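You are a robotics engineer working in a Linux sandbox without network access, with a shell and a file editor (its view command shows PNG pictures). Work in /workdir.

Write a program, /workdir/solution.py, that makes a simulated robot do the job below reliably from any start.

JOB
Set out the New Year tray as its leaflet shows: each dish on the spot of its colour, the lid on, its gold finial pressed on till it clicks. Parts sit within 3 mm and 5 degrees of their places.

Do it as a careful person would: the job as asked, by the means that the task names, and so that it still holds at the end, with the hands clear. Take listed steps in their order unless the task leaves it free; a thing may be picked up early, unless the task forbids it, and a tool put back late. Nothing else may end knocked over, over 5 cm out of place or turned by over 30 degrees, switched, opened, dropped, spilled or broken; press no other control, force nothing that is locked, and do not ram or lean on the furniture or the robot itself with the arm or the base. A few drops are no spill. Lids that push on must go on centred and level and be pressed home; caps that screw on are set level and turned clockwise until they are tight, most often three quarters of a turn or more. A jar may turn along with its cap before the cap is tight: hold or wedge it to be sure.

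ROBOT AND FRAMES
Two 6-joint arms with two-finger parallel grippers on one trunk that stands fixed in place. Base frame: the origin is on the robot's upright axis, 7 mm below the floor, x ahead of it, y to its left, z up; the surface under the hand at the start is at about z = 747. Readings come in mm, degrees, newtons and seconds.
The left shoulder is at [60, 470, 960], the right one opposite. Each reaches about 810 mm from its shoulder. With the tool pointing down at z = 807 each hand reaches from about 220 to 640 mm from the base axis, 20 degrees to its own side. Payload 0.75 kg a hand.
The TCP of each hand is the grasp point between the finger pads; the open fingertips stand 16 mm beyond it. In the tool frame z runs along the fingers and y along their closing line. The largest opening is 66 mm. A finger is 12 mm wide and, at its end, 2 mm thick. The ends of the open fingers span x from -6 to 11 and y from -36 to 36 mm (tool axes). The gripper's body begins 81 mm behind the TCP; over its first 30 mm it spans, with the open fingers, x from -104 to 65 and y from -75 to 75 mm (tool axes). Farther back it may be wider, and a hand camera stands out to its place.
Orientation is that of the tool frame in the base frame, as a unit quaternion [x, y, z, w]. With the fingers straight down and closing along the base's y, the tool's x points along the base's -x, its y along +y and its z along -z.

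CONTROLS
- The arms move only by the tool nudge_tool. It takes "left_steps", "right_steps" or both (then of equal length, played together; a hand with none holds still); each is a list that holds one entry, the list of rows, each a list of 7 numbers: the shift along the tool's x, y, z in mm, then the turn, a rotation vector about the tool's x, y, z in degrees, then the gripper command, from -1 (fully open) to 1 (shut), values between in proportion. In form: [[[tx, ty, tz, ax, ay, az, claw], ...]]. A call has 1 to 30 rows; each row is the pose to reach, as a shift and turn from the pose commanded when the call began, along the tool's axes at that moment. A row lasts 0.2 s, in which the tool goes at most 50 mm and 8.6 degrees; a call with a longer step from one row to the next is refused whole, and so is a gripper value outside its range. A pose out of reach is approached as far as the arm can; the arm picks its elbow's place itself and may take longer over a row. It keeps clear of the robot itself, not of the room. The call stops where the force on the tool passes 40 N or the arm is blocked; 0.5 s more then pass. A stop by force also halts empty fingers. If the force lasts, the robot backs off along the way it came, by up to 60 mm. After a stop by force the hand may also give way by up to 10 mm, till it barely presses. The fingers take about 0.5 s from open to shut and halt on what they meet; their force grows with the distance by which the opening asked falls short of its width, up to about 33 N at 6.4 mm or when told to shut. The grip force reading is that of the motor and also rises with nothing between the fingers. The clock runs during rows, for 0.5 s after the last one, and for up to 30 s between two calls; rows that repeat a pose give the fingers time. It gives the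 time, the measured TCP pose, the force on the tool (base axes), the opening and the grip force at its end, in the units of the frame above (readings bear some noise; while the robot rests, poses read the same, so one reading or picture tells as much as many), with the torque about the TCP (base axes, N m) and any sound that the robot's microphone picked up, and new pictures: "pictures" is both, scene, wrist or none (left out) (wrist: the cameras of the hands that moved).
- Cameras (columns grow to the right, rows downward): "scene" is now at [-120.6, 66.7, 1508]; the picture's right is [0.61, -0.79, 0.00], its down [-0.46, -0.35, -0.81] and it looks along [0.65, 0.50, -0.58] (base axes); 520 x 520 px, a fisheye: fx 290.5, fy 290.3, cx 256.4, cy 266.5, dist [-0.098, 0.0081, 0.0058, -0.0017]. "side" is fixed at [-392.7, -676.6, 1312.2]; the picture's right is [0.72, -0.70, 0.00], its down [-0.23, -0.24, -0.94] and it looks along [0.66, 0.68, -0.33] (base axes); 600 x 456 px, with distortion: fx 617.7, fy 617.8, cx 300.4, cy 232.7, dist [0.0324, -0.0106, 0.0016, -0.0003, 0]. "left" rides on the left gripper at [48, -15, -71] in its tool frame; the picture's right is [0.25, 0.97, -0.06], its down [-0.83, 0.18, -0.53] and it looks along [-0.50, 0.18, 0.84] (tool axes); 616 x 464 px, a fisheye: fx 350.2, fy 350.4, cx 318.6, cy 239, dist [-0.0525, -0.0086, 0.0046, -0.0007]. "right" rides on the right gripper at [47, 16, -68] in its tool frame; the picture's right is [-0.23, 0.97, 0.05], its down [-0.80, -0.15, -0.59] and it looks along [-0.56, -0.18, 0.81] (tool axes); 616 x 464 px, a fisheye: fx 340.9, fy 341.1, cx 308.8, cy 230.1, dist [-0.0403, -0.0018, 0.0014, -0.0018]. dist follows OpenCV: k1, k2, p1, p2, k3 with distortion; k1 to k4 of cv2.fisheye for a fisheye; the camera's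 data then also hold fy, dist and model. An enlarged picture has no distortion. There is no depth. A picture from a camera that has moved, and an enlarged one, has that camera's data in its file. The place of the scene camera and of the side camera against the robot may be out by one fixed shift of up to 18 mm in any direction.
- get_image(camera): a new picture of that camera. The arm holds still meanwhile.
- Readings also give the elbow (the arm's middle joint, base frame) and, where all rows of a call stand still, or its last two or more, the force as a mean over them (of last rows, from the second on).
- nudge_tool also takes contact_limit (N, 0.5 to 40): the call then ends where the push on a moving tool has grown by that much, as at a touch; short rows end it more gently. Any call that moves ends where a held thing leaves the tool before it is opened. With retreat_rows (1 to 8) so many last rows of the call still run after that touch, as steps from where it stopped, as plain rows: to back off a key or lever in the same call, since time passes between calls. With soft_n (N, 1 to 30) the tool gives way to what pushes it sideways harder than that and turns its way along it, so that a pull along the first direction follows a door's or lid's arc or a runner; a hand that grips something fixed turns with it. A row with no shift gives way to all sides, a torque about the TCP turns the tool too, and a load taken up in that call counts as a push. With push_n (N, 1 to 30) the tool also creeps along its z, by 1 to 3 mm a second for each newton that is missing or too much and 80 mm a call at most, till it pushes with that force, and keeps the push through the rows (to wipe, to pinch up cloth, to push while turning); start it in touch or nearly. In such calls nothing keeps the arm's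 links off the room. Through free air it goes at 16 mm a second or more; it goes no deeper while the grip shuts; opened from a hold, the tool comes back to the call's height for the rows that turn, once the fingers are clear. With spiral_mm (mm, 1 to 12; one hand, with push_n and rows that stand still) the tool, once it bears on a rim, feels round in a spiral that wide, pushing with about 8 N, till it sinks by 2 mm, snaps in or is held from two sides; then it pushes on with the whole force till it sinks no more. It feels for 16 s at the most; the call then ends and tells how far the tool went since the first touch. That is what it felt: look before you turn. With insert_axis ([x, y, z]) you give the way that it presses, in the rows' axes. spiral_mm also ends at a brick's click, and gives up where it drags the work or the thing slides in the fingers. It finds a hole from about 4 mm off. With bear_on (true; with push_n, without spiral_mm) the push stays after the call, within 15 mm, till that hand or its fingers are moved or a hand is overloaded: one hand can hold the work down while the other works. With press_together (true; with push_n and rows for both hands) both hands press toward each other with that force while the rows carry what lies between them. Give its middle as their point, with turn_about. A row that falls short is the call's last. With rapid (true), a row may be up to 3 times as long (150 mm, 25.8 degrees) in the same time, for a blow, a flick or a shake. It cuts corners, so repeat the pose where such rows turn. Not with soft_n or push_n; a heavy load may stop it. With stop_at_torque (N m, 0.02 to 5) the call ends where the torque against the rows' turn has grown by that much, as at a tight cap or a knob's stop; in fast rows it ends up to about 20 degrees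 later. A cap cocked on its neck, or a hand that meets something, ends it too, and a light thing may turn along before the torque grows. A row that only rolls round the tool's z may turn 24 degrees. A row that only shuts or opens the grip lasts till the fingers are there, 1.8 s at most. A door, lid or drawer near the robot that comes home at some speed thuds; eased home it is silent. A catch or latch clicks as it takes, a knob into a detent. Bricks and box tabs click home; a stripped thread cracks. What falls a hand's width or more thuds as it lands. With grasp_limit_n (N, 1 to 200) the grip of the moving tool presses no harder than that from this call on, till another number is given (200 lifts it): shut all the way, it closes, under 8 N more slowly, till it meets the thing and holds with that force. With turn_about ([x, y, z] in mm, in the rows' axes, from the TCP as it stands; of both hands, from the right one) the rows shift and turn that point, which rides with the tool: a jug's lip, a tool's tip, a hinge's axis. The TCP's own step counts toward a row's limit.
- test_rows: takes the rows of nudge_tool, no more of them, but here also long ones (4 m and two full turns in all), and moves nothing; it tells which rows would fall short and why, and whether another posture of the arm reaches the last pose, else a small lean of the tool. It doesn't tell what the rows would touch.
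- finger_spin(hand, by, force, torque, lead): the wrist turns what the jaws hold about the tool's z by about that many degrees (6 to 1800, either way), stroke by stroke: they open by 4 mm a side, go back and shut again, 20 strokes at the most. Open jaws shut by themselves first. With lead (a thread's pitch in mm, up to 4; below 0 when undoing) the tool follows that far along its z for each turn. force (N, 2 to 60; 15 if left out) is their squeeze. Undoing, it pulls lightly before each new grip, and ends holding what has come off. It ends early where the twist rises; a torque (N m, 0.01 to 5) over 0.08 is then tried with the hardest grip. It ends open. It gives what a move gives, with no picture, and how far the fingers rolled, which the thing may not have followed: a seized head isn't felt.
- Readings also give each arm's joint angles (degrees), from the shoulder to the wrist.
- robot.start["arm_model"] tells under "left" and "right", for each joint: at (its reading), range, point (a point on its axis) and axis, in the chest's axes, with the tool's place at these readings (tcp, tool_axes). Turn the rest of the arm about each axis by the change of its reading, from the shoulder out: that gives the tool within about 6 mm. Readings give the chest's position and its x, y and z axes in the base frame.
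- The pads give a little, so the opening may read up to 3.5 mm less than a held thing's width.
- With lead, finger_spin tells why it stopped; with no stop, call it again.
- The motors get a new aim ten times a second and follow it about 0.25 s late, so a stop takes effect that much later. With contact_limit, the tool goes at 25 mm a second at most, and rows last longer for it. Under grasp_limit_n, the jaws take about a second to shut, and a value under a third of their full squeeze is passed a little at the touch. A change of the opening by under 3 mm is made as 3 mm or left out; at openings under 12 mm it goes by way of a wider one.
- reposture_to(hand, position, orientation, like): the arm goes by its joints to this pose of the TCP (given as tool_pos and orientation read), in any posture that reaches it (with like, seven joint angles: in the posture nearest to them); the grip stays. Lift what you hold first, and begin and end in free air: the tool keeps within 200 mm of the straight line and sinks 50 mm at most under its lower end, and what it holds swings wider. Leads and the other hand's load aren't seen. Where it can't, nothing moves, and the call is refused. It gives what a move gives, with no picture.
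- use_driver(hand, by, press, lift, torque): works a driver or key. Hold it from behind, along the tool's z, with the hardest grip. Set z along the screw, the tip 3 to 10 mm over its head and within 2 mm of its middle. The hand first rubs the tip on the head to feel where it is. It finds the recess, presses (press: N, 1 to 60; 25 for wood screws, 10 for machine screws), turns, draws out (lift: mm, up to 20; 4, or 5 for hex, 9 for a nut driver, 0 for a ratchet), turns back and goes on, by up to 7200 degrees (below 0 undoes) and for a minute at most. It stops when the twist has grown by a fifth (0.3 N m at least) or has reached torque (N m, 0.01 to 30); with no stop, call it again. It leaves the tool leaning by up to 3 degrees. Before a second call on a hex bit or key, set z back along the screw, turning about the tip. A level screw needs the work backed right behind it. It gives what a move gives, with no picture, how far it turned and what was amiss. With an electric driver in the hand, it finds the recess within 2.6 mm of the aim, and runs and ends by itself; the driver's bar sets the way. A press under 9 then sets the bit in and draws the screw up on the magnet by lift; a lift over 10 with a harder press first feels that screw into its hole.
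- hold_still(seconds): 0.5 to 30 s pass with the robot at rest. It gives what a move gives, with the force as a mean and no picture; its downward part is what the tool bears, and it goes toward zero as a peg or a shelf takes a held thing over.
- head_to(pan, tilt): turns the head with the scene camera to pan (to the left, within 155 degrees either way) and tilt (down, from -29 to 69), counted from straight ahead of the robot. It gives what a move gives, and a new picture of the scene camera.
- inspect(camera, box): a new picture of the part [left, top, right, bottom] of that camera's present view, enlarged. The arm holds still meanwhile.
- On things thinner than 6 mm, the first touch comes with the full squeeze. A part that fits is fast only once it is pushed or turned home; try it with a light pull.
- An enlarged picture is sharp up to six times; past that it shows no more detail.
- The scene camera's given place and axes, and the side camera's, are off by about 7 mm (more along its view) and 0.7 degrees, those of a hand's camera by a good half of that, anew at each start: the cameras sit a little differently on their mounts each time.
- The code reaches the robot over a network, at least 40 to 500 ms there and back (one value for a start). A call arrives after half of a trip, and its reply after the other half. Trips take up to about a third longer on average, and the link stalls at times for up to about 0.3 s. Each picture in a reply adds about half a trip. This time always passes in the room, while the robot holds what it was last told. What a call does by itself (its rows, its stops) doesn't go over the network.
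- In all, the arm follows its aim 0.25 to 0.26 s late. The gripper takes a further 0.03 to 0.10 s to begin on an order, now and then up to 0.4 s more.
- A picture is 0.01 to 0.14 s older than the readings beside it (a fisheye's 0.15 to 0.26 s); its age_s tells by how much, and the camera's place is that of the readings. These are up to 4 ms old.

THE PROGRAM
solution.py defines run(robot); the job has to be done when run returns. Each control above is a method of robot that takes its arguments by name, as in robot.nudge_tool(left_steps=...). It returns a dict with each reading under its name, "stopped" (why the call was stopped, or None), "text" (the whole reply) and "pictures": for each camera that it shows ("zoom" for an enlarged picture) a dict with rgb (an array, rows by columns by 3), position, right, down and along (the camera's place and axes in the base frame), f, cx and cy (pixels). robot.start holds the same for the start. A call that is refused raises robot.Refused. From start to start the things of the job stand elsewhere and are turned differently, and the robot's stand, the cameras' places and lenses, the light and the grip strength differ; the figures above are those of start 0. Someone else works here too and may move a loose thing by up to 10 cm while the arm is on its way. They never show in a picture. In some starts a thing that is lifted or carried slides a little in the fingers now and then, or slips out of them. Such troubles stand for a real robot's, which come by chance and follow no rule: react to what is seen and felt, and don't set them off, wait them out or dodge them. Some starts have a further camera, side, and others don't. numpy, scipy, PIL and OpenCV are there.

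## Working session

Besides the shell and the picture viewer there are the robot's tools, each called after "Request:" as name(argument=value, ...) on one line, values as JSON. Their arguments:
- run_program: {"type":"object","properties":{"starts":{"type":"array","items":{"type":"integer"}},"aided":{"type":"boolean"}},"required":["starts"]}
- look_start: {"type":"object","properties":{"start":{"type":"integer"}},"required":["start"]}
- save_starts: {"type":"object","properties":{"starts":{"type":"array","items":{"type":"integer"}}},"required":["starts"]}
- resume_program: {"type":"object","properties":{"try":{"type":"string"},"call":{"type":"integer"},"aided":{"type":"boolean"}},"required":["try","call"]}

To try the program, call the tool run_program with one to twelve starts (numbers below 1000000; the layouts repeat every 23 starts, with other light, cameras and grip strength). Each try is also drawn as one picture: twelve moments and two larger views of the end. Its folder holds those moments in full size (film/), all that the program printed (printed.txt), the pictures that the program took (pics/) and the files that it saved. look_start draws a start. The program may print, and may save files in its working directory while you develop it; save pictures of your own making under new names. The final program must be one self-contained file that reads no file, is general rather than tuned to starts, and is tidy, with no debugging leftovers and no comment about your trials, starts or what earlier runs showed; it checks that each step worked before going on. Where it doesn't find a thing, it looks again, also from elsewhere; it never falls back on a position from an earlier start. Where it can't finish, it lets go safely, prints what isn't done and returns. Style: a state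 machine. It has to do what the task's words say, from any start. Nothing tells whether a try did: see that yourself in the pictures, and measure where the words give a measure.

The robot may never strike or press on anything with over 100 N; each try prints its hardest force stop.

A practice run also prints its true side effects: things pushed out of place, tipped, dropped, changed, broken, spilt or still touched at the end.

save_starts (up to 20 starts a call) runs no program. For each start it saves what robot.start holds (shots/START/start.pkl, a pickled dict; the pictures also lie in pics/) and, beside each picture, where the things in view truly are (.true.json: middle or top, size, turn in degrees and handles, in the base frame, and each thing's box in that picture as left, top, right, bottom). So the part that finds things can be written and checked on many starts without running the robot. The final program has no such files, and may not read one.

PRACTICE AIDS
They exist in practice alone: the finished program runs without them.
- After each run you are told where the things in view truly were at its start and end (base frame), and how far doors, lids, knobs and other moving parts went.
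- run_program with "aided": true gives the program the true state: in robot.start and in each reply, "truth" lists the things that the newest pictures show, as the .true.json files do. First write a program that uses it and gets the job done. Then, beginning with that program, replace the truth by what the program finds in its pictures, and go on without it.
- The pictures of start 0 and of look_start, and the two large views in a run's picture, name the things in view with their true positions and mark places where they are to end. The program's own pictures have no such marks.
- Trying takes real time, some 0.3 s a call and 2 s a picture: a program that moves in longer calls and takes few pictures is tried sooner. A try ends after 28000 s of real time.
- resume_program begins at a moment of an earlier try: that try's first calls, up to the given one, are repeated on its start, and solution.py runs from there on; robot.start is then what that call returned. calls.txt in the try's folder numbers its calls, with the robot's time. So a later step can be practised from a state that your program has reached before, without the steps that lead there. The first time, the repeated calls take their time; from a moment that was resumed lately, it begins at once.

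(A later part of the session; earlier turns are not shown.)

```bash
cd /workdir && cat build.sh && ./build.sh final && wc -l solution.py src/*.py && python -c "import ast;ast.parse(open('solution.py').read())" && sed -n 1,330p solution.py
```

```text
#!/bin/sh
cd /workdir; if [ "$1" = final ]; then cat src/[a-y]_*.py > solution.py; else cat src/[a-y]_*.py src/z_rec.py > solution.py; fi; python -c "import ast;ast.parse(open('solution.py').read())" && wc -l solution.py
2102 solution.py
  2102 solution.py
   124 src/a_base.py
   262 src/b_shapes.py
   325 src/c_vision.py
   309 src/d_arm.py
   276 src/e_table.py
   140 src/f_eyes.py
   222 src/g_plan.py
   444 src/h_job.py
    72 src/z_rec.py
  4276 total
"""Set out the New Year tray: the cup, the eight dishes, the lid and its finial.

The head camera surveys the board; the hand cameras guide each grip and each placing by
fitting the outlines of the parts. The job itself is a state machine (class Job, at the end).
Lengths are in mm, angles in degrees, and a pose is a 4 x 4 matrix.
"""
from collections import Counter, namedtuple
from contextlib import suppress
from copy import copy
from dataclasses import dataclass, field, replace
from functools import cached_property
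from itertools import product

import cv2
import numpy as np
from numpy.linalg import inv, norm, solve
from scipy.ndimage import map_coordinates
from scipy.optimize import linear_sum_assignment
from scipy.spatial import ConvexHull
from scipy.spatial.transform import Rotation


class Setback(Exception):
    """A step did not work out; the job looks again and goes on from what it sees."""


class Impasse(Exception):
    """The job cannot be finished."""


# ---------------------------------------------------------------- geometry

UP = np.array([0.0, 0.0, 1.0])


def turn(vectors):
    """Rotation matrices of rotation vectors."""
    vectors = np.radians(np.asarray(vectors, float))
    if vectors.ndim == 1:
        return cv2.Rodrigues(vectors)[0]
    return Rotation.from_rotvec(vectors).as_matrix()


def turn_vector(matrix):
    return Rotation.from_matrix(matrix[:3, :3]).as_rotvec(degrees=True)


def pose(position=(0, 0, 0), rotation=np.eye(3)):
    count = np.broadcast_shapes(np.shape(position)[:-1], np.shape(rotation)[:-2])
    result = np.zeros(count + (4, 4))
    result[..., :3, :3], result[..., :3, 3], result[..., 3, 3] = rotation, position, 1
    return result


def upright(position, yaw=0.0):
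    return pose(position, turn(np.multiply.outer(yaw, UP)))


def raised(frame, height):
    return pose(height * UP) @ frame


def nudged(frame, six):
    """The frame shifted, and turned about its own origin, along the outer axes."""
    six = np.asarray(six, float)
    return pose(frame[..., :3, 3] + six[..., :3], turn(six[..., 3:]) @ frame[..., :3, :3])


def difference(frame, origin):
    """The six numbers by which origin has to be nudged to become frame."""
    return np.r_[frame[:3, 3] - origin[:3, 3], turn_vector(frame[:3, :3] @ origin[:3, :3].T)]


def leverage(origin, frame):
    """Matrix that turns a nudge of origin into that of a frame that rides with it."""
    result = np.eye(6)
    result[:3, 3:] = np.radians(np.cross(np.eye(3), frame[:3, 3] - origin[:3, 3])).T
    return result


def moved(frame, points):
    return np.asarray(points, float) @ frame[:3, :3].T + frame[:3, 3]


def yaw_of(frame):
    return np.degrees(np.arctan2(frame[1, 0] - frame[0, 1], frame[0, 0] + frame[1, 1]))


def tilt_of(frame):
    return np.degrees(np.arccos(np.clip(frame[2, 2], -1, 1)))


def levelled(frame):
    return upright(frame[:3, 3], yaw_of(frame))


def apart(frame, other):
    """Level distance between two frames."""
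    return norm(frame[..., :2, 3] - other[..., :2, 3], axis=-1)


def unit(vectors):
    return vectors / (norm(vectors, axis=-1, keepdims=True) + 1e-12)


def bearing(angle):
    """Level unit vectors for angles about the vertical."""
    angle = np.radians(angle)
    return np.stack([np.cos(angle), np.sin(angle), np.zeros_like(angle)], -1)


def heading(vector):
    return np.degrees(np.arctan2(vector[1], vector[0]))


def grid(*axes):
    return np.stack(np.meshgrid(*axes, indexing="ij"), -1).reshape(-1, len(axes)).astype(float)


def spread(level, height, tilt, yaw):
    """Covariance of a pose from its standard deviations."""
    return np.diag(np.maximum([level, level, height, tilt, tilt, yaw], 1e-2) ** 2.0)


# ---------------------------------------------------------------- shapes

# Proportions of the set, for a tray 216 mm across. Its true scale is measured at each start.
TRAY_RADIUS, TRAY_FLOOR, DIVIDER_TOP, RIM_TOP = 108.0, 8.0, 15.6, 22.0
SPOT_CIRCLE, SPOT_RADIUS, SLOT_CIRCLE = 68.0, 13.1, 66.35
DISH_CORNERS = np.array([[-32.15, -11.4, 0], [25.5, -35.3, 0], [30.4, -18, 0], [32.15, 0, 0],
                         [30.4, 18, 0], [25.5, 35.3, 0], [-32.15, 11.4, 0]])
DISH_HEIGHT, WALL, CUP_RADIUS, CUP_WALL = 34.0, 2.1, 28.75, 2.4
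LID_TOP, FLANGE_TOP, STUD_TOP = 42.0, 44.3, 57.0
FINIAL_PROFILE = np.array([[12, 0], [12, 13], [15, 17], [15, 23.5], [13.6, 25.6], [10, 27.6], [5, 28.7], [0, 29]])
PAGE = pose(rotation=turn([0, 30, 0]))
PAGE_CORNERS = np.array([[0, 210, 0], [0, -210, 0], [0, -210, 297], [0, 210, 297]])
PAGE_COLUMNS, PAGE_ROWS = np.linspace(201, -201, 6), (267, 137, 7)
BOARD_CORNERS, BOARD_THICKNESS = np.array([[-170, -380, 0], [170, -380, 0], [170, 380, 0], [-170, 380, 0.0]]), 12.0
FINGERTIP = np.array([4.0, 0.0, 16.0])

# Edges are rows of a point and the edge's direction there. A block is a convex body that hides
# what lies behind its opaque faces; a column is an upright prism that the hand has to avoid.
Block = namedtuple("Block", "planes opaque")
Column = namedtuple("Column", "sides top")


def line_edges(start, end, spacing=2.5):
    start, end = np.asarray(start, float), np.asarray(end, float)
    count = max(int(norm(end - start) / spacing), 2)
    shares = (np.arange(count)[:, None] + 0.8) / (count + 0.6)
    return np.c_[start + shares * (end - start), np.tile(unit(end - start), (count, 1))]


def loop_edges(corners, spacing=2.5):
    return np.vstack([line_edges(a, b, spacing) for a, b in zip(corners, np.roll(corners, -1, 0))])


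def circle_edges(radius, height, spacing=2.5, centre=(0, 0, 0)):
    angles = np.linspace(0, 360, int(2 * np.pi * radius / spacing), endpoint=False)
    return np.c_[radius * bearing(angles) + height * UP + centre, bearing(angles + 90)]


def circle(radius):
    return radius * bearing(np.arange(0, 360, 10.0))


def wall_normals(corners):
    return unit(np.cross(np.roll(corners, -1, 0) - corners, UP))


def inset(corners, depth):
    after = wall_normals(corners)
    before = np.roll(after, 1, 0)
    return corners - depth * (after + before) / (1 + (after * before).sum(1, keepdims=True))


def side_planes(corners):
    normals = wall_normals(corners)
    return np.c_[normals, -(normals * corners).sum(1)]


def tube(corners, low, high, floor=False, roof=False):
    planes = np.r_[side_planes(corners), [[0, 0, -1, low], [0, 0, 1, -high]]]
    return Block(planes, np.r_[np.ones(len(corners), bool), floor, roof])


def hidden(block, points, eye):
    """Which points the block hides from the eye; all are given in the block's frame."""
    starts = points @ block.planes[:, :3].T + block.planes[:, 3]
    slopes = (eye - points) @ block.planes[:, :3].T + 1e-9
    crossings = -starts / slopes
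    entries, exits = np.where(slopes < 0, crossings, -np.inf), np.where(slopes > 0, crossings, np.inf)
    first, last = entries.max(1), exits.min(1)
    return (first < last) & (first < 1) & (
        (first > 0) & block.opaque[entries.argmax(1)] | (last > 0) & block.opaque[exits.argmin(1)])


@dataclass
class Shape:
    """What a kind of part looks like and the room that it takes up."""

    creases: list
    blocks: list = field(default_factory=list)
    columns: list = field(default_factory=list)
    footprint: np.ndarray = None
    profile: np.ndarray = None

    def __post_init__(self):
        self.creases = np.vstack(self.creases)
        self.height = max([column.top for column in self.columns], default=0)

    def edges(self, eye):
        """The creases and, for a round part, its silhouette as seen from the eye."""
        if self.profile is None:
            return self.creases
        rim = np.vstack([radius * bearing(np.arange(0, 360, 7.5)) + height * UP for radius, height in self.profile])
        along = unit(rim.mean(0) - eye)
        across = unit(np.cross(along, [0.6, 0.8, 0] if abs(along[2]) > 0.9 else UP))
        flat = (rim - eye) @ np.c_[across, np.cross(along, across)] / ((rim - eye) @ along)[:, None]
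        corners = rim[ConvexHull(flat).vertices]
        starts, ends = corners, np.roll(corners, -1, 0)
        short = norm(ends - starts, axis=1) < 5
        straight = ~short & (abs(norm(starts[:, :2], axis=1) - norm(ends[:, :2], axis=1)) < 0.1)
        arcs = np.c_[(starts + ends) / 2, unit(ends - starts)][short & (starts[:, 2] > 0)]
        return np.vstack([self.creases, arcs] + [line_edges(*pair) for pair in zip(starts[straight], ends[straight])])


def dish_shape():
    top = DISH_HEIGHT * UP
    creases = [loop_edges(DISH_CORNERS + top, 2), loop_edges(inset(DISH_CORNERS, WALL) + top, 2),
               loop_edges(DISH_CORNERS, 3)] + [line_edges(c, c + top, 3) for c in DISH_CORNERS[[0, 1, 5, 6]]]
    return Shape(creases, [tube(inset(DISH_CORNERS, 0.1), 0.8, DISH_HEIGHT - 0.1, floor=True)],
                 [Column(side_planes(DISH_CORNERS), DISH_HEIGHT)], DISH_CORNERS)


def cup_shape():
    creases = [circle_edges(CUP_RADIUS, DISH_HEIGHT), circle_edges(CUP_RADIUS - CUP_WALL, DISH_HEIGHT),
               circle_edges(CUP_RADIUS, 0)]
    return Shape(creases, [tube(circle(CUP_RADIUS - 0.1), 0.8, DISH_HEIGHT - 0.1, floor=True)],
                 [Column(side_planes(circle(CUP_RADIUS)), DISH_HEIGHT)], circle(CUP_RADIUS),
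                 np.array([[CUP_RADIUS, 0], [CUP_RADIUS, DISH_HEIGHT]]))


def tray_shape():
    creases = [circle_edges(30, DIVIDER_TOP, 4), circle_edges(32, DIVIDER_TOP, 4), circle_edges(99.8, RIM_TOP, 8),
               circle_edges(102.7, RIM_TOP, 8), circle_edges(TRAY_RADIUS, TRAY_FLOOR, 8), circle_edges(TRAY_RADIUS, 0, 8)]
    for angle in np.arange(0, 360, 45.0):
        creases.append(circle_edges(SPOT_RADIUS, TRAY_FLOOR, 3, SPOT_CIRCLE * bearing(angle)))
        divider = upright(15 * UP, angle + 22.5)
        creases += [line_edges(*moved(divider, [[33, side, 0], [98, side, 0]]), 5) for side in (-1, 1)]
    return Shape(creases, [tube(circle(101.3), 0, RIM_TOP - 0.1), tube(circle(TRAY_RADIUS - 0.2), -1, TRAY_FLOOR - 0.1, roof=True)],
                 [Column(side_planes(circle(103)), RIM_TOP), Column(side_planes(circle(TRAY_RADIUS)), TRAY_FLOOR)],
                 circle(TRAY_RADIUS))


def lid_shape():
    creases = [circle_edges(TRAY_RADIUS, LID_TOP, 5), circle_edges(96, LID_TOP, 5), circle_edges(TRAY_RADIUS, 0, 8),
               circle_edges(18, FLANGE_TOP, 2)]
    blocks = [tube(circle(TRAY_RADIUS - 0.2), 0, LID_TOP - 0.1), tube(circle(96.5), LID_TOP - 12, LID_TOP - 0.1),
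              tube(circle(17.8), LID_TOP, FLANGE_TOP - 0.1, roof=True), tube(circle(6), LID_TOP, STUD_TOP, roof=True)]
    return Shape(creases, blocks, [Column(side_planes(circle(TRAY_RADIUS)), FLANGE_TOP),
                                   Column(side_planes(circle(6)), STUD_TOP)], circle(TRAY_RADIUS))


def finial_shape():
    height = FINIAL_PROFILE[-1, 1]
    return Shape([circle_edges(12, 0)], [tube(circle(11.9), 0, 17, roof=True), tube(circle(14.5), 17, 24, True, True)],
                 [Column(side_planes(circle(15)), height)], circle(15), FINIAL_PROFILE)


def leaflet_shape():
    lines = [([0, y, PAGE_ROWS[0]], [0, y, PAGE_ROWS[-1]]) for y in PAGE_COLUMNS]
    lines += [([0, PAGE_COLUMNS[0], z], [0, PAGE_COLUMNS[-1], z]) for z in PAGE_ROWS]
    corners = moved(PAGE, PAGE_CORNERS)
    sides = np.array([[*-PAGE[:3, 0], 0], [0, 1, 0, -210], [0, -1, 0, -210]])
    return Shape([loop_edges(corners, 8)] + [line_edges(*moved(PAGE, line), 25) for line in lines],
                 columns=[Column(sides, corners[:, 2].max())])


def board_shape():
    return Shape([loop_edges(BOARD_CORNERS + height * UP, 8) for height in (0, BOARD_THICKNESS)],
                 [tube(inset(BOARD_CORNERS, 0.1), -1, BOARD_THICKNESS - 0.1, roof=True)],
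                 [Column(side_planes(BOARD_CORNERS), BOARD_THICKNESS)])


SHAPES = {"tray": tray_shape(), "cup": cup_shape(), "dish": dish_shape(), "lid": lid_shape(),
          "finial": finial_shape(), "leaflet": leaflet_shape(), "board": board_shape()}


def finger_pieces(gap):
    """Corners of the convex pieces of both fingers, in the tool frame."""
    blade = [[-1, 0, 16], [9, 0, 16], [-1, 2, 16], [9, 2, 16], [14.3, 2, -10], [14.3, 13.1, -10],
             [-10.5, 2, -10], [-10.5, 13.1, -10]]
    shank = blade[4:] + [[x, y, -35] for x in (-19, 20) for y in (4, 26)]
    knuckle = [[x, y, z] for x in (-28, 28) for y, z in ((5, -47), (5, -80), (27, -47), (27, -80))]
    return [(np.array(piece) + [0, gap / 2, 0]) * [1, side, 1] for piece in (blade, shank, shank[4:] + knuckle)
            for side in (-1, 1)]


def hand_points(gap):
    """Points on the outside of the fingers and of the gripper's body, in the tool frame."""
    tip, root = np.array([[-1, 2, 16], [4, 2, 16], [9, 2, 16]]), np.array([[-10.5, 13.1, -10], [2, 13.1, -10], [14.3, 13.1, -10]])
    finger = np.vstack([tip + share * (root - tip) for share in (0, 0.08, 0.16, 0.24, 0.32, 0.42, 0.6, 0.8, 1, 1.4, 2)])
    finger = np.r_[finger, tip - [0, 2, 0]] + [0, gap / 2, 0]
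    body = np.r_[grid([-25, 25], [40, 75], [-75]), grid([60], [0, 35], [-68]), grid([-104, -60], [0, 35], [-92])]
    return np.vstack([np.r_[finger, body] * [1, side, 1] for side in (-1, 1)])


def finger_shape(gap):
    """The outline of the fingertips, against which a hand camera's place is checked."""
    ends = np.array([[[9.01, 2.05, 16.07], [14.29, 13.12, -10]], [[9.01, 0.07, 16.07], [-0.87, 0.07, 16.07]],
                     [[-0.87, 0.07, 16.07], [-18.81, 4.9, -35]]]) + [0, gap / 2, 0]
    return Shape([line_edges(*pair, 2) for side in (-1, 1) for pair in ends * [1, side, 1]])


@dataclass(eq=False)
class Part:
    """A thing of the job, and where it is believed to be."""

    kind: str
    frame: np.ndarray
    scale: float
    colour: str = ""
    doubt: np.ndarray = field(default_factory=lambda: spread(2, 0.3, 0, 1.5))
    shape: Shape = None

    def __post_init__(self):
        self.shape = self.shape or SHAPES[self.kind]

    def __str__(self):
```

```bash
cd /workdir && sed -n 330,715p solution.py
```

```text
    def __str__(self):
        return f"{self.colour} {self.kind}".strip()

    @property
    def height(self):
        return self.scale * self.shape.height

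    @property
    def radius(self):
        return self.scale * norm(self.shape.footprint, axis=1).max()

    @property
    def middle(self):
        return moved(self.frame, self.height / 2 * UP)

    def at(self, frame):
        return replace(self, frame=frame)

    def outer(self, points):
        return moved(self.frame, self.scale * np.asarray(points, float))

    def inner(self, points):
        return moved(inv(self.frame), points) / self.scale

    def edges(self, eye):
        edges = self.shape.edges(self.inner(eye))
        return np.c_[self.outer(edges[:, :3]), edges[:, 3:] @ self.frame[:3, :3].T]

    def hides(self, points, eye):
        points, eye = self.inner(points), self.inner(eye)
        result = np.zeros(len(points), bool)
        for block in self.shape.blocks:
            result |= hidden(block, points, eye)
        return result

    def hull(self):
        """Points round the foot and the top."""
        foot = loop_edges(self.shape.footprint, 8)[:, :3]
        foot = np.r_[foot, self.shape.footprint] if self.kind == "dish" else self.shape.footprint
        return self.outer(np.r_[foot, foot + self.shape.columns[0].top * UP, [self.shape.height * UP]])

    def gone_from(self, frame):
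        """How far any point of the part is from where it would be in the other pose."""
        return norm(self.hull() - self.at(frame).hull(), axis=1).max()

    def beside(self, points):
        """Level distance of points from the part; below zero over it."""
        sides = self.shape.columns[0].sides
        return self.scale * (self.inner(points) @ sides[:, :3].T + sides[:, 3]).max(-1)

    def clearance(self, points):
        """Distance of points from the part; below zero inside it."""
        points = self.inner(points)
        return self.scale * np.min([np.maximum((points @ column.sides[:, :3].T + column.sides[:, 3]).max(-1),
                                               points[..., 2] - column.top) for column in self.shape.columns], 0)


# ---------------------------------------------------------------- vision

DIRECTIONS = 12
BLUR, FAINTEST_EDGE = 0.5, 6.0
UNSEEN_CREDIT = 0.25
SEARCH_YAWS = {"dish": (0, 360, 10.0), "tray": (0, 45, 5.0), "leaflet": (-24, 25, 1.5), "board": (-24, 25, 0.8)}

# match is the share of the visible outline that lies on edges of the picture.
Fit = namedtuple("Fit", "frame information match points")


def camera_of(picture):
    axes = np.transpose([picture["right"], picture["down"], picture["along"]])
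    return pose(picture["position"], Rotation.from_matrix(axes).as_matrix())


def pixels_of(picture, points):
    """Where points, given in the camera's axes, appear in its picture."""
    x, y, z = np.moveaxis(points, -1, 0)
    zoom = 1 / np.maximum(z, 1e-6)
    if picture.get("model") == "fisheye":
        radius = np.hypot(x, y) + 1e-9
        angle = np.arctan2(radius, z)
        zoom = angle * np.polyval([*picture["dist"][::-1], 1], angle ** 2) / radius
    return np.stack([picture["cx"] + picture["f"] * zoom * x,
                     picture["cy"] + picture.get("fy", picture["f"]) * zoom * y], -1)


def sampled(image, pixels, method=cv2.INTER_LINEAR):
    return cv2.remap(image, np.float32(pixels), None, method, borderMode=cv2.BORDER_REPLICATE)


def blended(pictures, slopes):
    """The colours that the pictures show in these directions, and whether they show them at all."""
    total = weights = 0
    for picture in pictures:
        source = pixels_of(picture, np.dstack([slopes, np.ones(slopes.shape[:2])]))
        border = np.minimum(source, np.array(picture["rgb"].shape[1::-1]) - 1 - source).min(-1)
        weight = np.float32(np.clip(border, 1e-4, 40))[..., None]
        total = total + weight * sampled(np.float32(picture["rgb"]), source, cv2.INTER_CUBIC)
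        weights = weights + weight
    return total / weights, np.uint8(weights[..., 0] > 3)


def gradient_products(rgb):
    """The squares and the product of a picture's gradients across and down, summed over its colours."""
    xx = xy = yy = 0
    for channel in range(3):
        smooth = cv2.GaussianBlur(rgb[..., channel], (0, 0), BLUR)
        dx, dy = (cv2.Scharr(smooth, -1, *order, scale=1 / 32) for order in ((1, 0), (0, 1)))
        xx, xy, yy = xx + dx * dx, xy + dx * dy, yy + dy * dy
    return xx, xy, yy


def edge_points(rgb, usable):
    """The pixels on a picture's longer edges, the exact places of the edges there, and the angles of their normals."""
    xx, xy, yy = gradient_products(rgb)
    strength = np.sqrt((xx + yy + np.hypot(xx - yy, 2 * xy)) / 2)
    lit = (usable > 0) & (strength > 0.05)
    row, column = np.nonzero(lit & (strength > max(FAINTEST_EDGE, 2.2 * np.median(strength[lit]))))
    angles = np.arctan2(*(cv2.GaussianBlur(m, (0, 0), 1.0)[row, column] for m in (2 * xy, xx - yy))) / 2
    pixels, normals, top = np.c_[column, row], np.c_[np.cos(angles), np.sin(angles)], strength[row, column]
    ahead, behind = (map_coordinates(strength, (pixels + way * normals).T[::-1], order=1) for way in (1, -1))
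    crest = (top > ahead) & (top >= behind)
    chains = np.zeros_like(usable)
    chains[row[crest], column[crest]] = 1
    chains = cv2.connectedComponents(chains)[1][row, column]
    crest &= np.bincount(chains)[chains] >= 7
    places = pixels + normals * ((ahead - behind) / np.maximum(2 * (2 * top - ahead - behind), 1e-6))[:, None]
    return pixels[crest], places[crest], angles[crest]


class View:
    """Pictures from one place, joined into a picture without distortion, and its edges."""

    def __init__(self, pictures, camera, focal, low, high):
        """low and high bound the view, as slopes to the right and down."""
        self.camera, self.focal, self.centre = camera, focal, -focal * np.asarray(low)
        self.size = np.int32(focal * np.subtract(high, low))
        columns = np.arange(self.size[0])
        strips = [blended(pictures, (np.stack(np.meshgrid(columns, rows), -1) - self.centre) / focal)
                  for rows in np.array_split(np.arange(self.size[1]), 16)]
        self.rgb, self.open = map(np.concatenate, zip(*strips))
        self.open[[0, -1]] = self.open[:, [0, -1]] = 0

    def pixels(self, points):
        points = moved(inv(self.camera), points)
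        return self.centre + self.focal * points[..., :2] / np.maximum(points[..., 2:], 3)

    def blank(self, corners):
        """Leave out what a convex body covers."""
        outline = cv2.convexHull(np.int32(self.pixels(corners)))
        cv2.fillConvexPoly(self.open, outline, 0)
        cv2.polylines(self.open, [outline], True, 0, 7)

    def strike(self, part):
        """Leave out the edges that a part accounts for."""
        if part.kind == "leaflet":
            self.blank(part.outer(moved(PAGE, PAGE_CORNERS)))
        elif part.kind in ("tray", "lid"):
            outline = self.outline([part])
            ends = [self.pixels(moved(part.frame, outline[:, :3] + way * outline[:, 3:])) for way in (-3, 3)]
            cv2.polylines(self.open, list(np.int32(np.stack(ends, 1) + 0.5)), False, 0, 3)
        else:
            self.blank(part.hull())

    def without(self, parts):
        """A copy of the view, with the edges left out that these parts account for."""
        rest = copy(self)
        rest.open = self.open.copy()
        for part in parts:
            rest.strike(part)
        return rest

    def drift(self, part, frame):
        """How far another pose of a part lies from its own, across the line of sight."""
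        pixels = self.pixels(part.at(squared_up(part, frame)).hull()) - self.pixels(part.hull())
        return norm(pixels, axis=1).max() * norm(part.middle - self.camera[:3, 3]) / self.focal

    def shows(self, points):
        column, row = np.clip(np.int32(self.pixels(points)), 0, self.size - 1).T
        return self.open[row, column] > 0

    def colours(self, points):
        return sampled(self.rgb, self.pixels(points)[None])[0]

    @cached_property
    def edges(self):
        """Edge points, and for each direction and pixel the number of the nearest one."""
        pixels, places, angles = edge_points(self.rgb, self.open)
        nearest = np.full((DIRECTIONS,) + self.open.shape, len(places), np.min_scalar_type(len(places)))
        for k in range(DIRECTIONS):
            chosen = np.flatnonzero(np.cos(2 * (angles - k * np.pi / DIRECTIONS)) > np.cos(np.radians(34)))
            if len(chosen):
                blank = np.ones_like(self.open)
                blank[pixels[chosen, 1], pixels[chosen, 0]] = 0
                labels = cv2.distanceTransformWithLabels(blank, cv2.DIST_L2, 3, labelType=cv2.DIST_LABEL_PIXEL)[1]
                nearest[k] = chosen[labels - 1]
        return np.float32(np.r_[places, [[-1e4, -1e4]]].T), nearest

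    def compare(self, frames, outline):
        """Lay an outline over the picture in many poses, given in the camera's axes."""
        (columns, rows), nearest = self.edges
        frames, outline = np.float32(frames), np.float32(outline)
        levers, tangents = (np.moveaxis(frames[:, :3, :3] @ outline[:, k:k + 3].T, 1, 0) for k in (0, 3))
        points = levers + frames[:, :3, 3].T[..., None]
        depth = np.maximum(points[2], 3)
        x, y = points[:2] / depth
        nx, ny = y * tangents[2] - tangents[1], tangents[0] - x * tangents[2]
        nx, ny = np.array([nx, ny]) / (np.sqrt(nx * nx + ny * ny) + 1e-9)
        u, v = float(self.centre[0]) + self.focal * x, float(self.centre[1]) + self.focal * y
        column, row = (np.int32(np.clip(w + 0.5, 0, size - 1)) for w, size in zip((u, v), self.size.tolist()))
        edge = nearest[np.int32(np.arctan2(ny, nx) * (DIRECTIONS / np.pi) + DIRECTIONS + 0.5) % DIRECTIONS, row, column]
        du, dv = columns[edge] - u, rows[edge] - v
        miss = du * nx + dv * ny
        square = miss ** 2 + np.maximum(abs(du * ny - dv * nx) - 1.5, 0) ** 2
        return self.open[row, column] > 0, square, miss, levers, (nx, ny, -nx * x - ny * y), self.focal / depth

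    def credits(self, frames, outline, width):
        """How well each point of the outline lies on an edge in each pose, and whether it is seen."""
        seen, square, *_ = self.compare(frames, outline)
        return np.where(seen, np.exp(-0.5 * np.minimum(square / width ** 2, 30)), UNSEEN_CREDIT), seen

    def scores(self, frames, outline, width):
        batches = np.array_split(frames, len(frames) * len(outline) // 50000 + 1)
        return np.concatenate([self.credits(batch, outline, width)[0].mean(1) for batch in batches])

    def pull(self, anchors, offsets, precision, outline, widths):
        """Draw poses toward the nearest edges, against a spring that holds them to their anchors."""
        for width in widths:
            seen, square, miss, levers, slope, zoom = self.compare(nudged(anchors, offsets), outline)
            slope = np.array(slope) * zoom
            jacobian = np.moveaxis(np.r_[slope, np.radians(np.cross(levers, slope, axis=0))], 0, 1)
            weights = seen / (1 + square / (2 * width) ** 2) ** 2 * (60 / len(outline) / width ** 2)
            weighted = np.float64(jacobian * weights[:, None])
            information = weighted @ np.float64(jacobian).transpose(0, 2, 1)
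            offsets = offsets + solve(information + precision,
                                      weighted @ np.float64(miss)[..., None] - precision @ offsets[..., None])[..., 0]
        return offsets, information

    def outline(self, parts, others=(), frame=None):
        """The visible edges of parts, in the frame of the first, if that were at the given pose."""
        if frame is not None:
            parts = [part.at(frame @ inv(parts[0].frame) @ part.frame) for part in parts]
        eye = self.camera[:3, 3]
        edges = np.vstack([part.edges(eye) for part in parts])
        for part in [*parts, *others]:
            edges = edges[~part.hides(edges[:, :3], eye)]
        return np.c_[moved(inv(parts[0].frame), edges[:, :3]), edges[:, 3:] @ parts[0].frame[:3, :3]]

    def even_outline(self, part, others=()):
        """The outline with only one of the points that fall together in the picture."""
        outline = self.outline([part], others)
        cells = self.pixels(moved(part.frame, outline[:, :3])) // 2.5
        return outline[np.sort(np.unique(cells @ [1, 10000], return_index=True)[1])]

    def fit(self, parts, doubt, others=(), tries=120):
        """Find the pose of the first part, with the rest riding on it, near where it is believed to be."""
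        axes = np.kron(np.eye(2), self.camera[:3, :3])
        anchor, doubt = inv(self.camera) @ parts[0].frame, axes.T @ doubt @ axes
        precision, zoom = inv(doubt), self.focal / max(norm(anchor[:3, 3]), 60)

        def best(offsets, outline, width, count):
            strain = np.einsum("ki,ij,kj->k", offsets, precision, offsets)
            return offsets[np.argsort(0.001 * strain - self.scores(nudged(anchor, offsets), outline, width))[:count]]

        def in_sight(offset):
            frame = self.camera @ nudged(anchor, offset)
            outline = self.outline(parts, others, frame)
            return outline[self.shows(moved(frame, outline[:, :3]))]

        outline = in_sight(np.zeros(6)) if tries <= 120 else self.outline(parts, others)
        if len(outline) < 12:
            return Fit(parts[0].frame, np.zeros((6, 6)), 0.0, 0)
        coarse = max(2.0, 1.5 * zoom)
        offsets = scatter(doubt, 12 * tries) * np.linspace(0, 2, 12 * tries)[:, None]
        offsets = best(offsets, thinned(outline, 60), 1.5 * coarse, tries)
        offsets = np.vstack([self.pull(anchor, batch, precision, thinned(outline, 110), np.geomspace(coarse, 1.2, 8))[0]
                             for batch in np.array_split(offsets, tries // 1000 + 1)])
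        offsets = best(offsets, thinned(outline, 250), 1.2, 6)
        outline = in_sight(offsets[0])
        if len(outline) < 12:
            return Fit(parts[0].frame, np.zeros((6, 6)), 0.0, 0)
        shake = scatter(inv(precision + inv(spread(1.5, 2.5, 1.5, 1.5))), 24)
        offsets = self.pull(anchor, np.r_[offsets, offsets[0] + shake], precision, thinned(outline, 250), (2, 1.5, 1.2, 1, 0.8))[0]
        fine = max(1.0, 0.7 * zoom)
        offsets, information = self.pull(anchor, best(offsets, outline, 0.9 * fine, 1), precision, outline,
                                         fine * np.array([0.8, 0.7, 0.6]))
        credits, seen = self.credits(nudged(anchor, offsets), outline, fine)
        return Fit(self.camera @ nudged(anchor, offsets[0]), axes @ information[0] @ axes.T,
                   credits[seen].sum() / max(seen.sum(), 20), seen.sum())

    def refit(self, parts, doubts, others, enough):
        """Fit within ever wider doubts till the match is enough. A pose farther off has to fit clearly better."""
        best = None
        for doubt in doubts:
            fit = self.fit(parts, doubt, others, int(np.clip(4 * np.trace(doubt), 60, 4000)))
            if best is None or fit.match > best.match + 0.12:
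                best = fit
            if best.match > enough:
                break
        return best

    def search(self, part, places, count, lean=0.0):
        """Rough poses of a part that stands at about one of the places, the likeliest first."""
        places = places[self.shows(places + part.height * UP)]
        if not len(places):
            return []
        eye, zoom = self.camera[:3, 3], self.focal / norm(places.mean(0) - self.camera[:3, 3])
        if part.kind in SEARCH_YAWS:
            stances = (upright(places, yaw) for yaw in np.arange(*SEARCH_YAWS[part.kind]))
            outline = part.shape.creases * np.repeat([part.scale, 1], 3)
            outline = outline[outline[:, 2] > (0.99 * part.height if part.kind == "dish" else 0)]
        else:
            stances = [upright(places, heading((places - eye).T))]
            outline = self.outline([part.at(stances[0][norm(places - places.mean(0), axis=1).argmin()])])
        chance, frames, scores = np.random.default_rng(0), np.zeros((0, 4, 4)), []
        for batch in stances:
            batch = inv(self.camera) @ batch @ pose(rotation=turn(lean * bearing(chance.uniform(0, 360, len(batch)))))
            frames, scores = np.r_[frames, batch], np.r_[scores, self.scores(batch, thinned(outline, 14), 2.5 * zoom)]
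            kept = np.argsort(-scores)[:20000]
            frames, scores = frames[kept], scores[kept]
        frames = frames[np.argsort(-self.scores(frames, thinned(outline, 50), 2.5 * zoom))[:1500]]
        frames = self.drawn(frames, thinned(outline, 50), spread(4, lean / 2, lean / 2, 6), zoom)
        return likeliest(self.camera @ frames, self.scores(frames, thinned(outline, 150), max(zoom, 1)), count)

    def search_fallen(self, part, middles):
        """Rough poses of a part that lies, however it is turned, with its middle at about one of these points."""
        middles = middles[self.shows(middles)]
        if not len(middles):
            return []
        chance, zoom, rough = np.random.default_rng(0), self.focal / norm(middles.mean(0) - self.camera[:3, 3]), []
        for lean in np.interp(np.linspace(0, 1, 3000 if part.kind == "dish" else 400), (0, 0.1, 0.6, 1), (0, 12, 45, 100)):
            rotation = turn(lean * bearing(chance.uniform(0, 360))) @ turn(chance.uniform(0, 360) * UP)
            stance = pose(chance.uniform(-3, 3, 3) - part.height / 2 * rotation[:, 2], rotation)
            outline = self.even_outline(part.at(pose(middles.mean(0)) @ stance))
            frames = inv(self.camera) @ pose(middles) @ stance
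            frames = frames[np.argsort(-self.scores(frames, thinned(outline, 16), 2.5 * zoom))[:60]]
            scores = self.scores(frames, thinned(outline, 60), 2.5 * zoom)
            rough.append((scores.max(), frames[[scores.argmax()]], thinned(outline, 80)))
        rough.sort(key=lambda entry: -entry[0])
        return [self.camera @ self.drawn(frame, outline, spread(8, 10, 7, 7), zoom)[0] for _, frame, outline in rough[:500]]

    def evidence(self, part, others=()):
        """How much speaks for a part's pose, from 0 to 1, whichever way it is turned."""
        outline, frame = self.even_outline(part, others), inv(self.camera) @ part.frame
        return self.credits(frame[None], outline, max(self.focal / norm(frame[:3, 3]), 1))[0].sum() / (len(outline) + 10)

    def drawn(self, frames, outline, doubt, zoom):
        """Rough poses, given in the camera's axes, drawn onto the nearest edges."""
        axes = np.kron(np.eye(2), self.camera[:3, :3])
        widths = zoom * np.array([2.5, 2, 1.5, 1.2, 1])
        return nudged(frames, self.pull(frames, np.zeros((len(frames), 6)), inv(axes.T @ doubt @ axes), outline, widths)[0])


def likeliest(frames, scores, count):
    """The poses with the best scores, no two of them in the same place."""
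    frames, found = np.array(frames)[np.argsort(scores)[::-1]], []
    while len(frames) and len(found) < count:
        found.append(frames[0])
        frames = frames[apart(frames, frames[0]) > 12]
    return found


def joined(pictures, camera):
    """One view made of enlarged pictures."""
    slopes = np.vstack([(np.array([[0, 0], p["rgb"].shape[1::-1]]) - [p["cx"], p["cy"]]) / p["f"] for p in pictures])
    return View(pictures, camera, 1100.0, slopes.min(0), slopes.max(0))


def squared_up(part, frame):
    """A round part shows no turn about its axis, so it keeps the one that it had."""
    if part.kind in ("tray", "dish"):
        return frame
    return frame @ upright([0, 0, 0], yaw_of(inv(frame) @ part.frame))


def thinned(rows, count):
    return rows[np.linspace(0, len(rows) - 1, min(count, len(rows))).astype(int)]


def scatter(doubt, count):
    """Random nudges with this covariance."""
    variances, axes = np.linalg.eigh(doubt)
    return np.random.default_rng(0).normal(size=(count, 6)) * np.sqrt(abs(variances)) @ axes.T
# ---------------------------------------------------------------- arms

FULL_OPENING = 66.0
ROW_TURN = 7.0
```

```bash
cd /workdir && sed -n 715,1025p solution.py
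```

```text
ROW_TURN = 7.0
RUN_UP = 14.0


class Linkage:
    """Kinematics of an arm. Joints: azimuth, shoulder, elbow bend, roll, wrist bend, spin."""

    AXES = (2, 1, 1, 2, 1, 2)

    def __init__(self, model, chest):
        real = [k for k, (low, high) in enumerate(model["range"]) if high > low]
        points = moved(chest, np.array(model["point"])[real])
        axes = np.array(model["axis"])[real] @ chest[:3, :3].T
        rotation = Rotation.from_matrix(np.transpose(model["tool_axes"])).as_matrix()
        tool = chest @ pose(model["tcp"], rotation)
        self.shoulder = points[1]
        self.upper = norm(points[2] - points[1])
        self.fore = norm(points[4] - points[2])
        self.hand = norm(tool[:3, 3] - points[4])
        joints = self.joints(tool)
        signs = np.sign((self.jacobian(joints)[3:].T * axes).sum(1))
        ends = joints[:, None] + signs[:, None] * (np.array(model["range"]) - np.array(model["at"])[:, None])[real]
        self.low, self.high = ends.min(1), ends.max(1)
        self.low[[2, 4]] = 8.0, 12.0

    def frames(self, joints):
        frame, result = pose(self.shoulder), []
        for axis, angle, link in zip(self.AXES, joints, (0, self.upper, self.fore, 0, 0, self.hand)):
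            result.append(frame)
            rotation = turn(np.eye(3)[axis] * angle)
            frame = frame @ pose(link * rotation[:, 2], rotation)
        return result + [frame]

    def tool(self, joints):
        return self.frames(joints)[-1]

    def jacobian(self, joints):
        """Shift and turn of the tool for one degree of each joint."""
        *frames, tool = self.frames(joints)
        axes = np.array([frame[:3, axis] for frame, axis in zip(frames, self.AXES)])
        levers = tool[:3, 3] - np.array([frame[:3, 3] for frame in frames])
        return np.r_[np.radians(np.cross(axes, levers)).T, axes.T]

    def joints(self, tools):
        """Elbow-up postures for tool poses; the arm is stretched where they are too far."""
        x, y, z = (tools[..., :3, 3] - self.hand * tools[..., :3, 2] - self.shoulder).T
        cosine = (x * x + y * y + z * z - self.upper ** 2 - self.fore ** 2) / (2 * self.upper * self.fore)
        elbow = np.arccos(np.clip(cosine, -1, 1))
        shoulder = np.arctan2(np.hypot(x, y), z) - np.arctan2(
            self.fore * np.sin(elbow), self.upper + self.fore * np.cos(elbow))
        azimuth = np.arctan2(y, x)
        forearm = (turn(np.multiply.outer(np.degrees(azimuth), UP))
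                   @ turn(np.multiply.outer(np.degrees(shoulder + elbow), [0, 1, 0])))
        w = np.einsum("...ki,...kj->ij...", forearm, tools[..., :3, :3])
        wrist = np.arctan2(w[1, 2], w[0, 2]), np.arccos(np.clip(w[2, 2], -1, 1)), np.arctan2(w[2, 1], -w[2, 0])
        return np.degrees([azimuth, shoulder, elbow, *wrist]).T

    def margin(self, joints):
        """Room left to the nearest joint limit; a degree of the shoulder counts most."""
        return (np.minimum(joints - self.low, self.high - joints) * [1, 4, 1, 1, 1, 1.5]).min(-1)

    def loads(self, joints):
        """Rough gravity torque on each joint, with 1 for the shoulder of a stretched arm."""
        *frames, tool = self.frames(joints)
        shoulder, elbow, wrist = (frames[k][:3, 3] for k in (1, 2, 4))
        weights = ((1, 0.35, (shoulder + elbow) / 2), (2, 0.35, (elbow + wrist) / 2),
                   (5, 0.3, 0.6 * wrist + 0.4 * tool[:3, 3]))
        torques = np.zeros(6)
        for last, weight, place in weights:
            for k in range(1, last + 1):
                lever, axis = place - frames[k][:3, 3], frames[k][:3, self.AXES[k]]
                torques[k] += weight * (lever[0] * axis[1] - lever[1] * axis[0])
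        return torques / 400


class Deviation:
    """Learns how far the tool truly lies from its reading, as a Gaussian process over postures."""

    WANDER = spread(1.0, 1.0, 0.35, 0.35)
    PLAY = spread(0.5, 0.4, 0.15, 0.2)
    REACH = np.array([25, 25, 40, 25, 30, 90.0])

    def __init__(self, linkage):
        self.linkage = linkage
        self.sightings = []
        self.recent = np.zeros(6)

    def causes(self, joints):
        """Effect on the tool of joint offsets, sag and a misplaced base, one column for each."""
        jacobian = self.linkage.jacobian(joints)
        lever = self.linkage.tool(joints)[:3, 3] - self.linkage.shoulder
        base_turn = np.r_[np.radians(np.cross(np.eye(3), lever)).T, np.eye(3)]
        return np.c_[jacobian * [1.0, 1.0, 1.5, 2.5, 2.5, 2.5],
                     jacobian * self.linkage.loads(joints) * [0, 1.0, 2.0, 10, 10, 0],
                     np.eye(6)[:, :3] * 6.0, base_turn * 0.4]

    def kernel(self, these, those):
        gaps = (np.array([s[0] for s in these])[:, None] - np.array([s[0] for s in those])) / self.REACH
        near = np.exp(-0.5 * (gaps ** 2).sum(2))
        return np.vstack([s[1] for s in these]) @ np.vstack([s[1] for s in those]).T + np.kron(near, self.WANDER)

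    def covariance(self, sightings):
        result = self.kernel(sightings, sightings)
        for k, sighting in enumerate(sightings):
            result[6 * k:6 * k + 6, 6 * k:6 * k + 6] += self.PLAY + sighting[3]
        return result

    def learn(self, joints, error, doubt):
        """Take in an error that was seen with so much doubt."""
        expected, own = self.at(joints), self.doubt(joints)
        self.sightings = [s for s in self.sightings[-69:] if norm((s[0] - joints) / self.REACH) > 0.12]
        self.sightings.append((joints, self.causes(joints), error, doubt))
        self.precision = inv(self.covariance(self.sightings))
        self.weights = self.precision @ np.concatenate([s[2] for s in self.sightings])
        self.recent = np.zeros(6)
        self.recent = expected + own @ solve(own + doubt, error - expected) - self.at(joints)

    def at(self, joints):
        if not self.sightings:
            return np.zeros(6)
        fading = np.exp(-0.5 * norm((joints - self.sightings[-1][0]) / self.REACH) ** 2)
        return self.kernel([(joints, self.causes(joints))], self.sightings) @ self.weights + fading * self.recent

    def doubt(self, joints):
        unseen = spread(5, 5, 3, 3)
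        if not self.sightings:
            return unseen
        here = [(joints, self.causes(joints))]
        link = self.kernel(here, self.sightings)
        return inv(inv(self.kernel(here, here) - link @ self.precision @ link.T + self.PLAY) + inv(unseen))


class Arm:
    """One arm: keeps track of its commanded pose and makes up for the friction of its joints."""

    PARKED = np.array([0, 0, 70, 0, 110, 0.0])
    LEAST_STEPS = np.array([0.04, 0.08, 0.08, 0.1, 0.1, 0.25])
    # Degrees that each joint gives under one newton metre.
    SOFTNESS = np.array([0.25, 0.2, 0.25, 0.65, 0.65, 0.65])
    # First guess at how far the command leads each joint while that turns back and forward.
    LAGS = np.array([[-0.14, -1.6, -0.6, -0.15, -0.15, -0.2], [0.14, -0.35, -0.15, 0.15, 0.15, 0.2]])
    LAG_DOUBTS = np.array([0.06, 0.15, 0.1, 0.06, 0.06, 0.1])

    def __init__(self, robot, side):
        start = robot.start
        self.robot, self.side = robot, side
        chest = pose(start["chest position"], np.transpose(start["chest axes"]))
        self.linkage = Linkage(start["arm_model"][side], chest)
        self.deviation = Deviation(self.linkage)
        self.clicks = 0
        self.note(start)
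        self.command, self.command_known = self.reading, False
        self.opening, self.lags = FULL_OPENING, self.LAGS.copy()

    def note(self, reply):
        rotation = Rotation.from_quat(reply[self.side + "_orientation"]).as_matrix()
        self.reply, self.reading = reply, pose(reply[self.side + "_tool_pos"], rotation)
        self.gap = reply[self.side + "_finger_gap"]
        self.force = np.array(reply.get(self.side + "_mean force", reply[self.side + "_force"]))
        self.clicks += any(sound in str(reply.get("heard")) for sound in ("snap", "click"))

    @property
    def joints(self):
        return self.linkage.joints(self.reading)

    @property
    def tool(self):
        """Where the tool truly is, as far as that is known."""
        return nudged(self.reading, self.deviation.at(self.joints))

    def posture(self, tool):
        """The joint readings at which the tool truly has this pose."""
        joints = self.linkage.joints(tool)
        for _ in range(3):
            joints = self.linkage.joints(nudged(tool, -self.deviation.at(joints)))
        return joints

    def play(self, commands, **options):
        """Send commanded poses as rows."""
        claw = 1 - 2 * self.opening / FULL_OPENING
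        while commands:
            rows = []
            for command in commands[:30]:
                step = inv(self.command) @ command
                rows.append([*map(float, step[:3, 3]), *map(float, turn_vector(step)), float(claw)])
                if norm(rows[-1][3:6]) > 165:
                    break
            self.note(self.robot.nudge_tool(**{self.side + "_steps": [rows]}, **options))
            self.command, commands = commands[len(rows) - 1], commands[len(rows):]
            if self.reply["stopped"] or "out of reach" in self.reply["text"]:
                self.command, self.command_known = self.at_ease() if self.reply["stopped"] else self.reading, False
                raise Setback(f"the {self.side} arm stopped: {self.reply['stopped'] or 'out of reach'}")

    def regain_command(self):
        """Give the arm, in free air, a commanded pose that is known again."""
        if self.command_known:
            return
        target = self.linkage.tool(np.clip(self.joints, self.linkage.low + 2, self.linkage.high - 2))
        self.note(self.robot.reposture_to(
            hand=self.side, position=target[:3, 3].tolist(),
            orientation=Rotation.from_matrix(target[:3, :3]).as_quat().tolist(),
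            like=list(self.reply[self.side + "_joint angles"])))
        self.command, self.command_known = target, not self.reply["stopped"]

    def lag_scale(self, joints):
        """The shoulder's friction grows with its load."""
        return np.array([1, 0.25 + max(self.linkage.loads(joints)[1], 0), 1, 1, 1, 1])

    def lag(self):
        return (self.linkage.joints(self.command) - self.joints) / self.lag_scale(self.joints)

    def follow(self, path, free=True):
        """Move through postures, one for each row, leading each joint by what it will trail."""
        linkage = self.linkage
        lag, anchor, run, commands = self.lag(), self.joints, np.zeros(6), [self.command]
        for joints in path:
            step = joints - anchor
            moving = abs(step) > self.LEAST_STEPS
            run = np.where(moving, np.where(step * run > 0, run + step, step), run)
            anchor = np.where(moving, joints, anchor)
            usual = np.where(step > 0, self.lags[1], self.lags[0])
            straining = ((lag - usual) * step > 0) & (abs(run) < 0.6)
            lag = np.where(moving & ~straining, usual, lag)
            aim = np.clip(joints + lag * self.lag_scale(joints), linkage.low + 0.5, linkage.high - 0.5)
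            last, change = commands[-1], difference(linkage.tool(aim), commands[-1])
            parts = int(max(norm(change[:3]) / 48, norm(change[3:]) / 8.3)) + 1
            commands += [nudged(last, change * (k + 1) / parts) for k in range(parts)]
        self.play(commands[1:] + commands[-1:])
        if free and self.command_known:
            self.learn_lags(run, self.lag() - lag)

    def learn_lags(self, run, excess):
        """Go mainly by the tool's position, which the robot aims for more exactly than its orientation."""
        jacobian = self.linkage.jacobian(self.joints) * self.lag_scale(self.joints)
        weighted = jacobian.T / np.square([0.4, 0.4, 0.4, 0.35, 0.35, 0.35]) @ jacobian
        change = solve(weighted + np.diag(self.LAG_DOUBTS ** -2), weighted @ excess)
        for k in np.flatnonzero(abs(run) > 0.5):
            self.lags[int(run[k] > 0), k] += 0.6 * np.clip(change[k], -0.4, 0.4)

    def paced(self, postures, stride):
        """One posture for each row on the way through the given ones, with a gentle start and end."""
        postures = np.array([self.joints, *postures])
        tools = [self.linkage.tool(joints) for joints in postures]
        steps = np.array([difference(after, before) for before, after in zip(tools, tools[1:])])
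        rows = np.max([norm(steps[:, :3], axis=1) / stride, norm(steps[:, 3:], axis=1) / ROW_TURN,
                       abs(np.diff(postures, axis=0)).max(1) / ROW_TURN], 0)
        rows = np.r_[0, np.cumsum(rows)]
        speeds = np.r_[0.35, 0.7, np.ones(max(int(rows[-1] - 1.1), 0)), 0.7, 0.35] if rows[-1] > 1 else np.ones(2)
        return np.transpose([np.interp(np.cumsum(speeds) / speeds.sum() * rows[-1], rows, angles) for angles in postures.T])

    def line(self, start, end):
        """Postures on the straight line between two true tool poses."""
        change = difference(end, start)
        count = int(max(norm(change[:3]) / 12, norm(change[3:]) / 8)) + 1
        return [self.posture(nudged(start, change * (k + 1) / count)) for k in range(count)]

    def move(self, tool, stride, free=True):
        self.follow(self.paced(self.line(self.tool, tool), stride), free)

    def travel(self, tool, floor):
        """Take the empty hand to a pose; it swings over with the TCP no lower than the floor."""
        def above(frame):
            return raised(frame, max(floor - frame[2, 3], 0))

        if not self.command_known:
            self.move(above(self.tool), 15)
            self.regain_command()
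        swing = np.linspace(self.posture(above(self.tool)), self.posture(above(tool)), 12)
        swing = [self.posture(above(nudged(self.linkage.tool(joints), self.deviation.at(joints)))) for joints in swing]
        self.follow(self.paced(self.line(self.tool, above(self.tool)) + swing, 35))
        if tool[2, 3] < floor:
            self.move(tool, 14)

    def park(self, floor):
        """Hold the hand high, out of the head camera's way."""
        if abs(self.joints - self.PARKED).max() > 5:
            self.travel(nudged(self.linkage.tool(self.PARKED), self.deviation.at(self.PARKED)), floor)

    def settle(self, tool, tolerance, points=FINGERTIP[None]):
        """Go to a pose, and try again until points that ride on the tool are in place.

        The joints stick and slip over short ways, so each new try takes a run-up from above.
        """
        for attempt in range(5):
            errors = moved(self.tool, points) - moved(tool, points)
            error = max(norm(errors[:, :2], axis=1).max(), abs(errors[:, 2]).max() / 2)
            if error < tolerance * (1 + 0.15 * attempt) or attempt == 4:
                return error
            start = self.tool if errors[:, 2].min() > 4 else raised(tool, RUN_UP)
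            self.follow(self.paced(self.line(self.tool, start) + self.line(start, tool), 6))

    def bear_down(self, newtons):
        """Press straight down harder by about this much."""
        torques = -newtons * np.degrees(self.linkage.jacobian(self.joints)[2]) / 1000
        self.play([self.linkage.tool(self.linkage.joints(self.command) + self.SOFTNESS * torques)] * 3)

    def at_ease(self):
        """The commanded pose in which the arm stays where it is and presses on nothing."""
        return self.linkage.tool(self.joints + self.lags.mean(0) * self.lag_scale(self.joints))

    def relax(self):
        self.play([self.at_ease()] * 3)

    def set_opening(self, opening):
        self.opening = opening
        self.play([self.command] * 3)


# ---------------------------------------------------------------- the things on the table

WORK_ZONE = (200, 800), (-300, 810)
```

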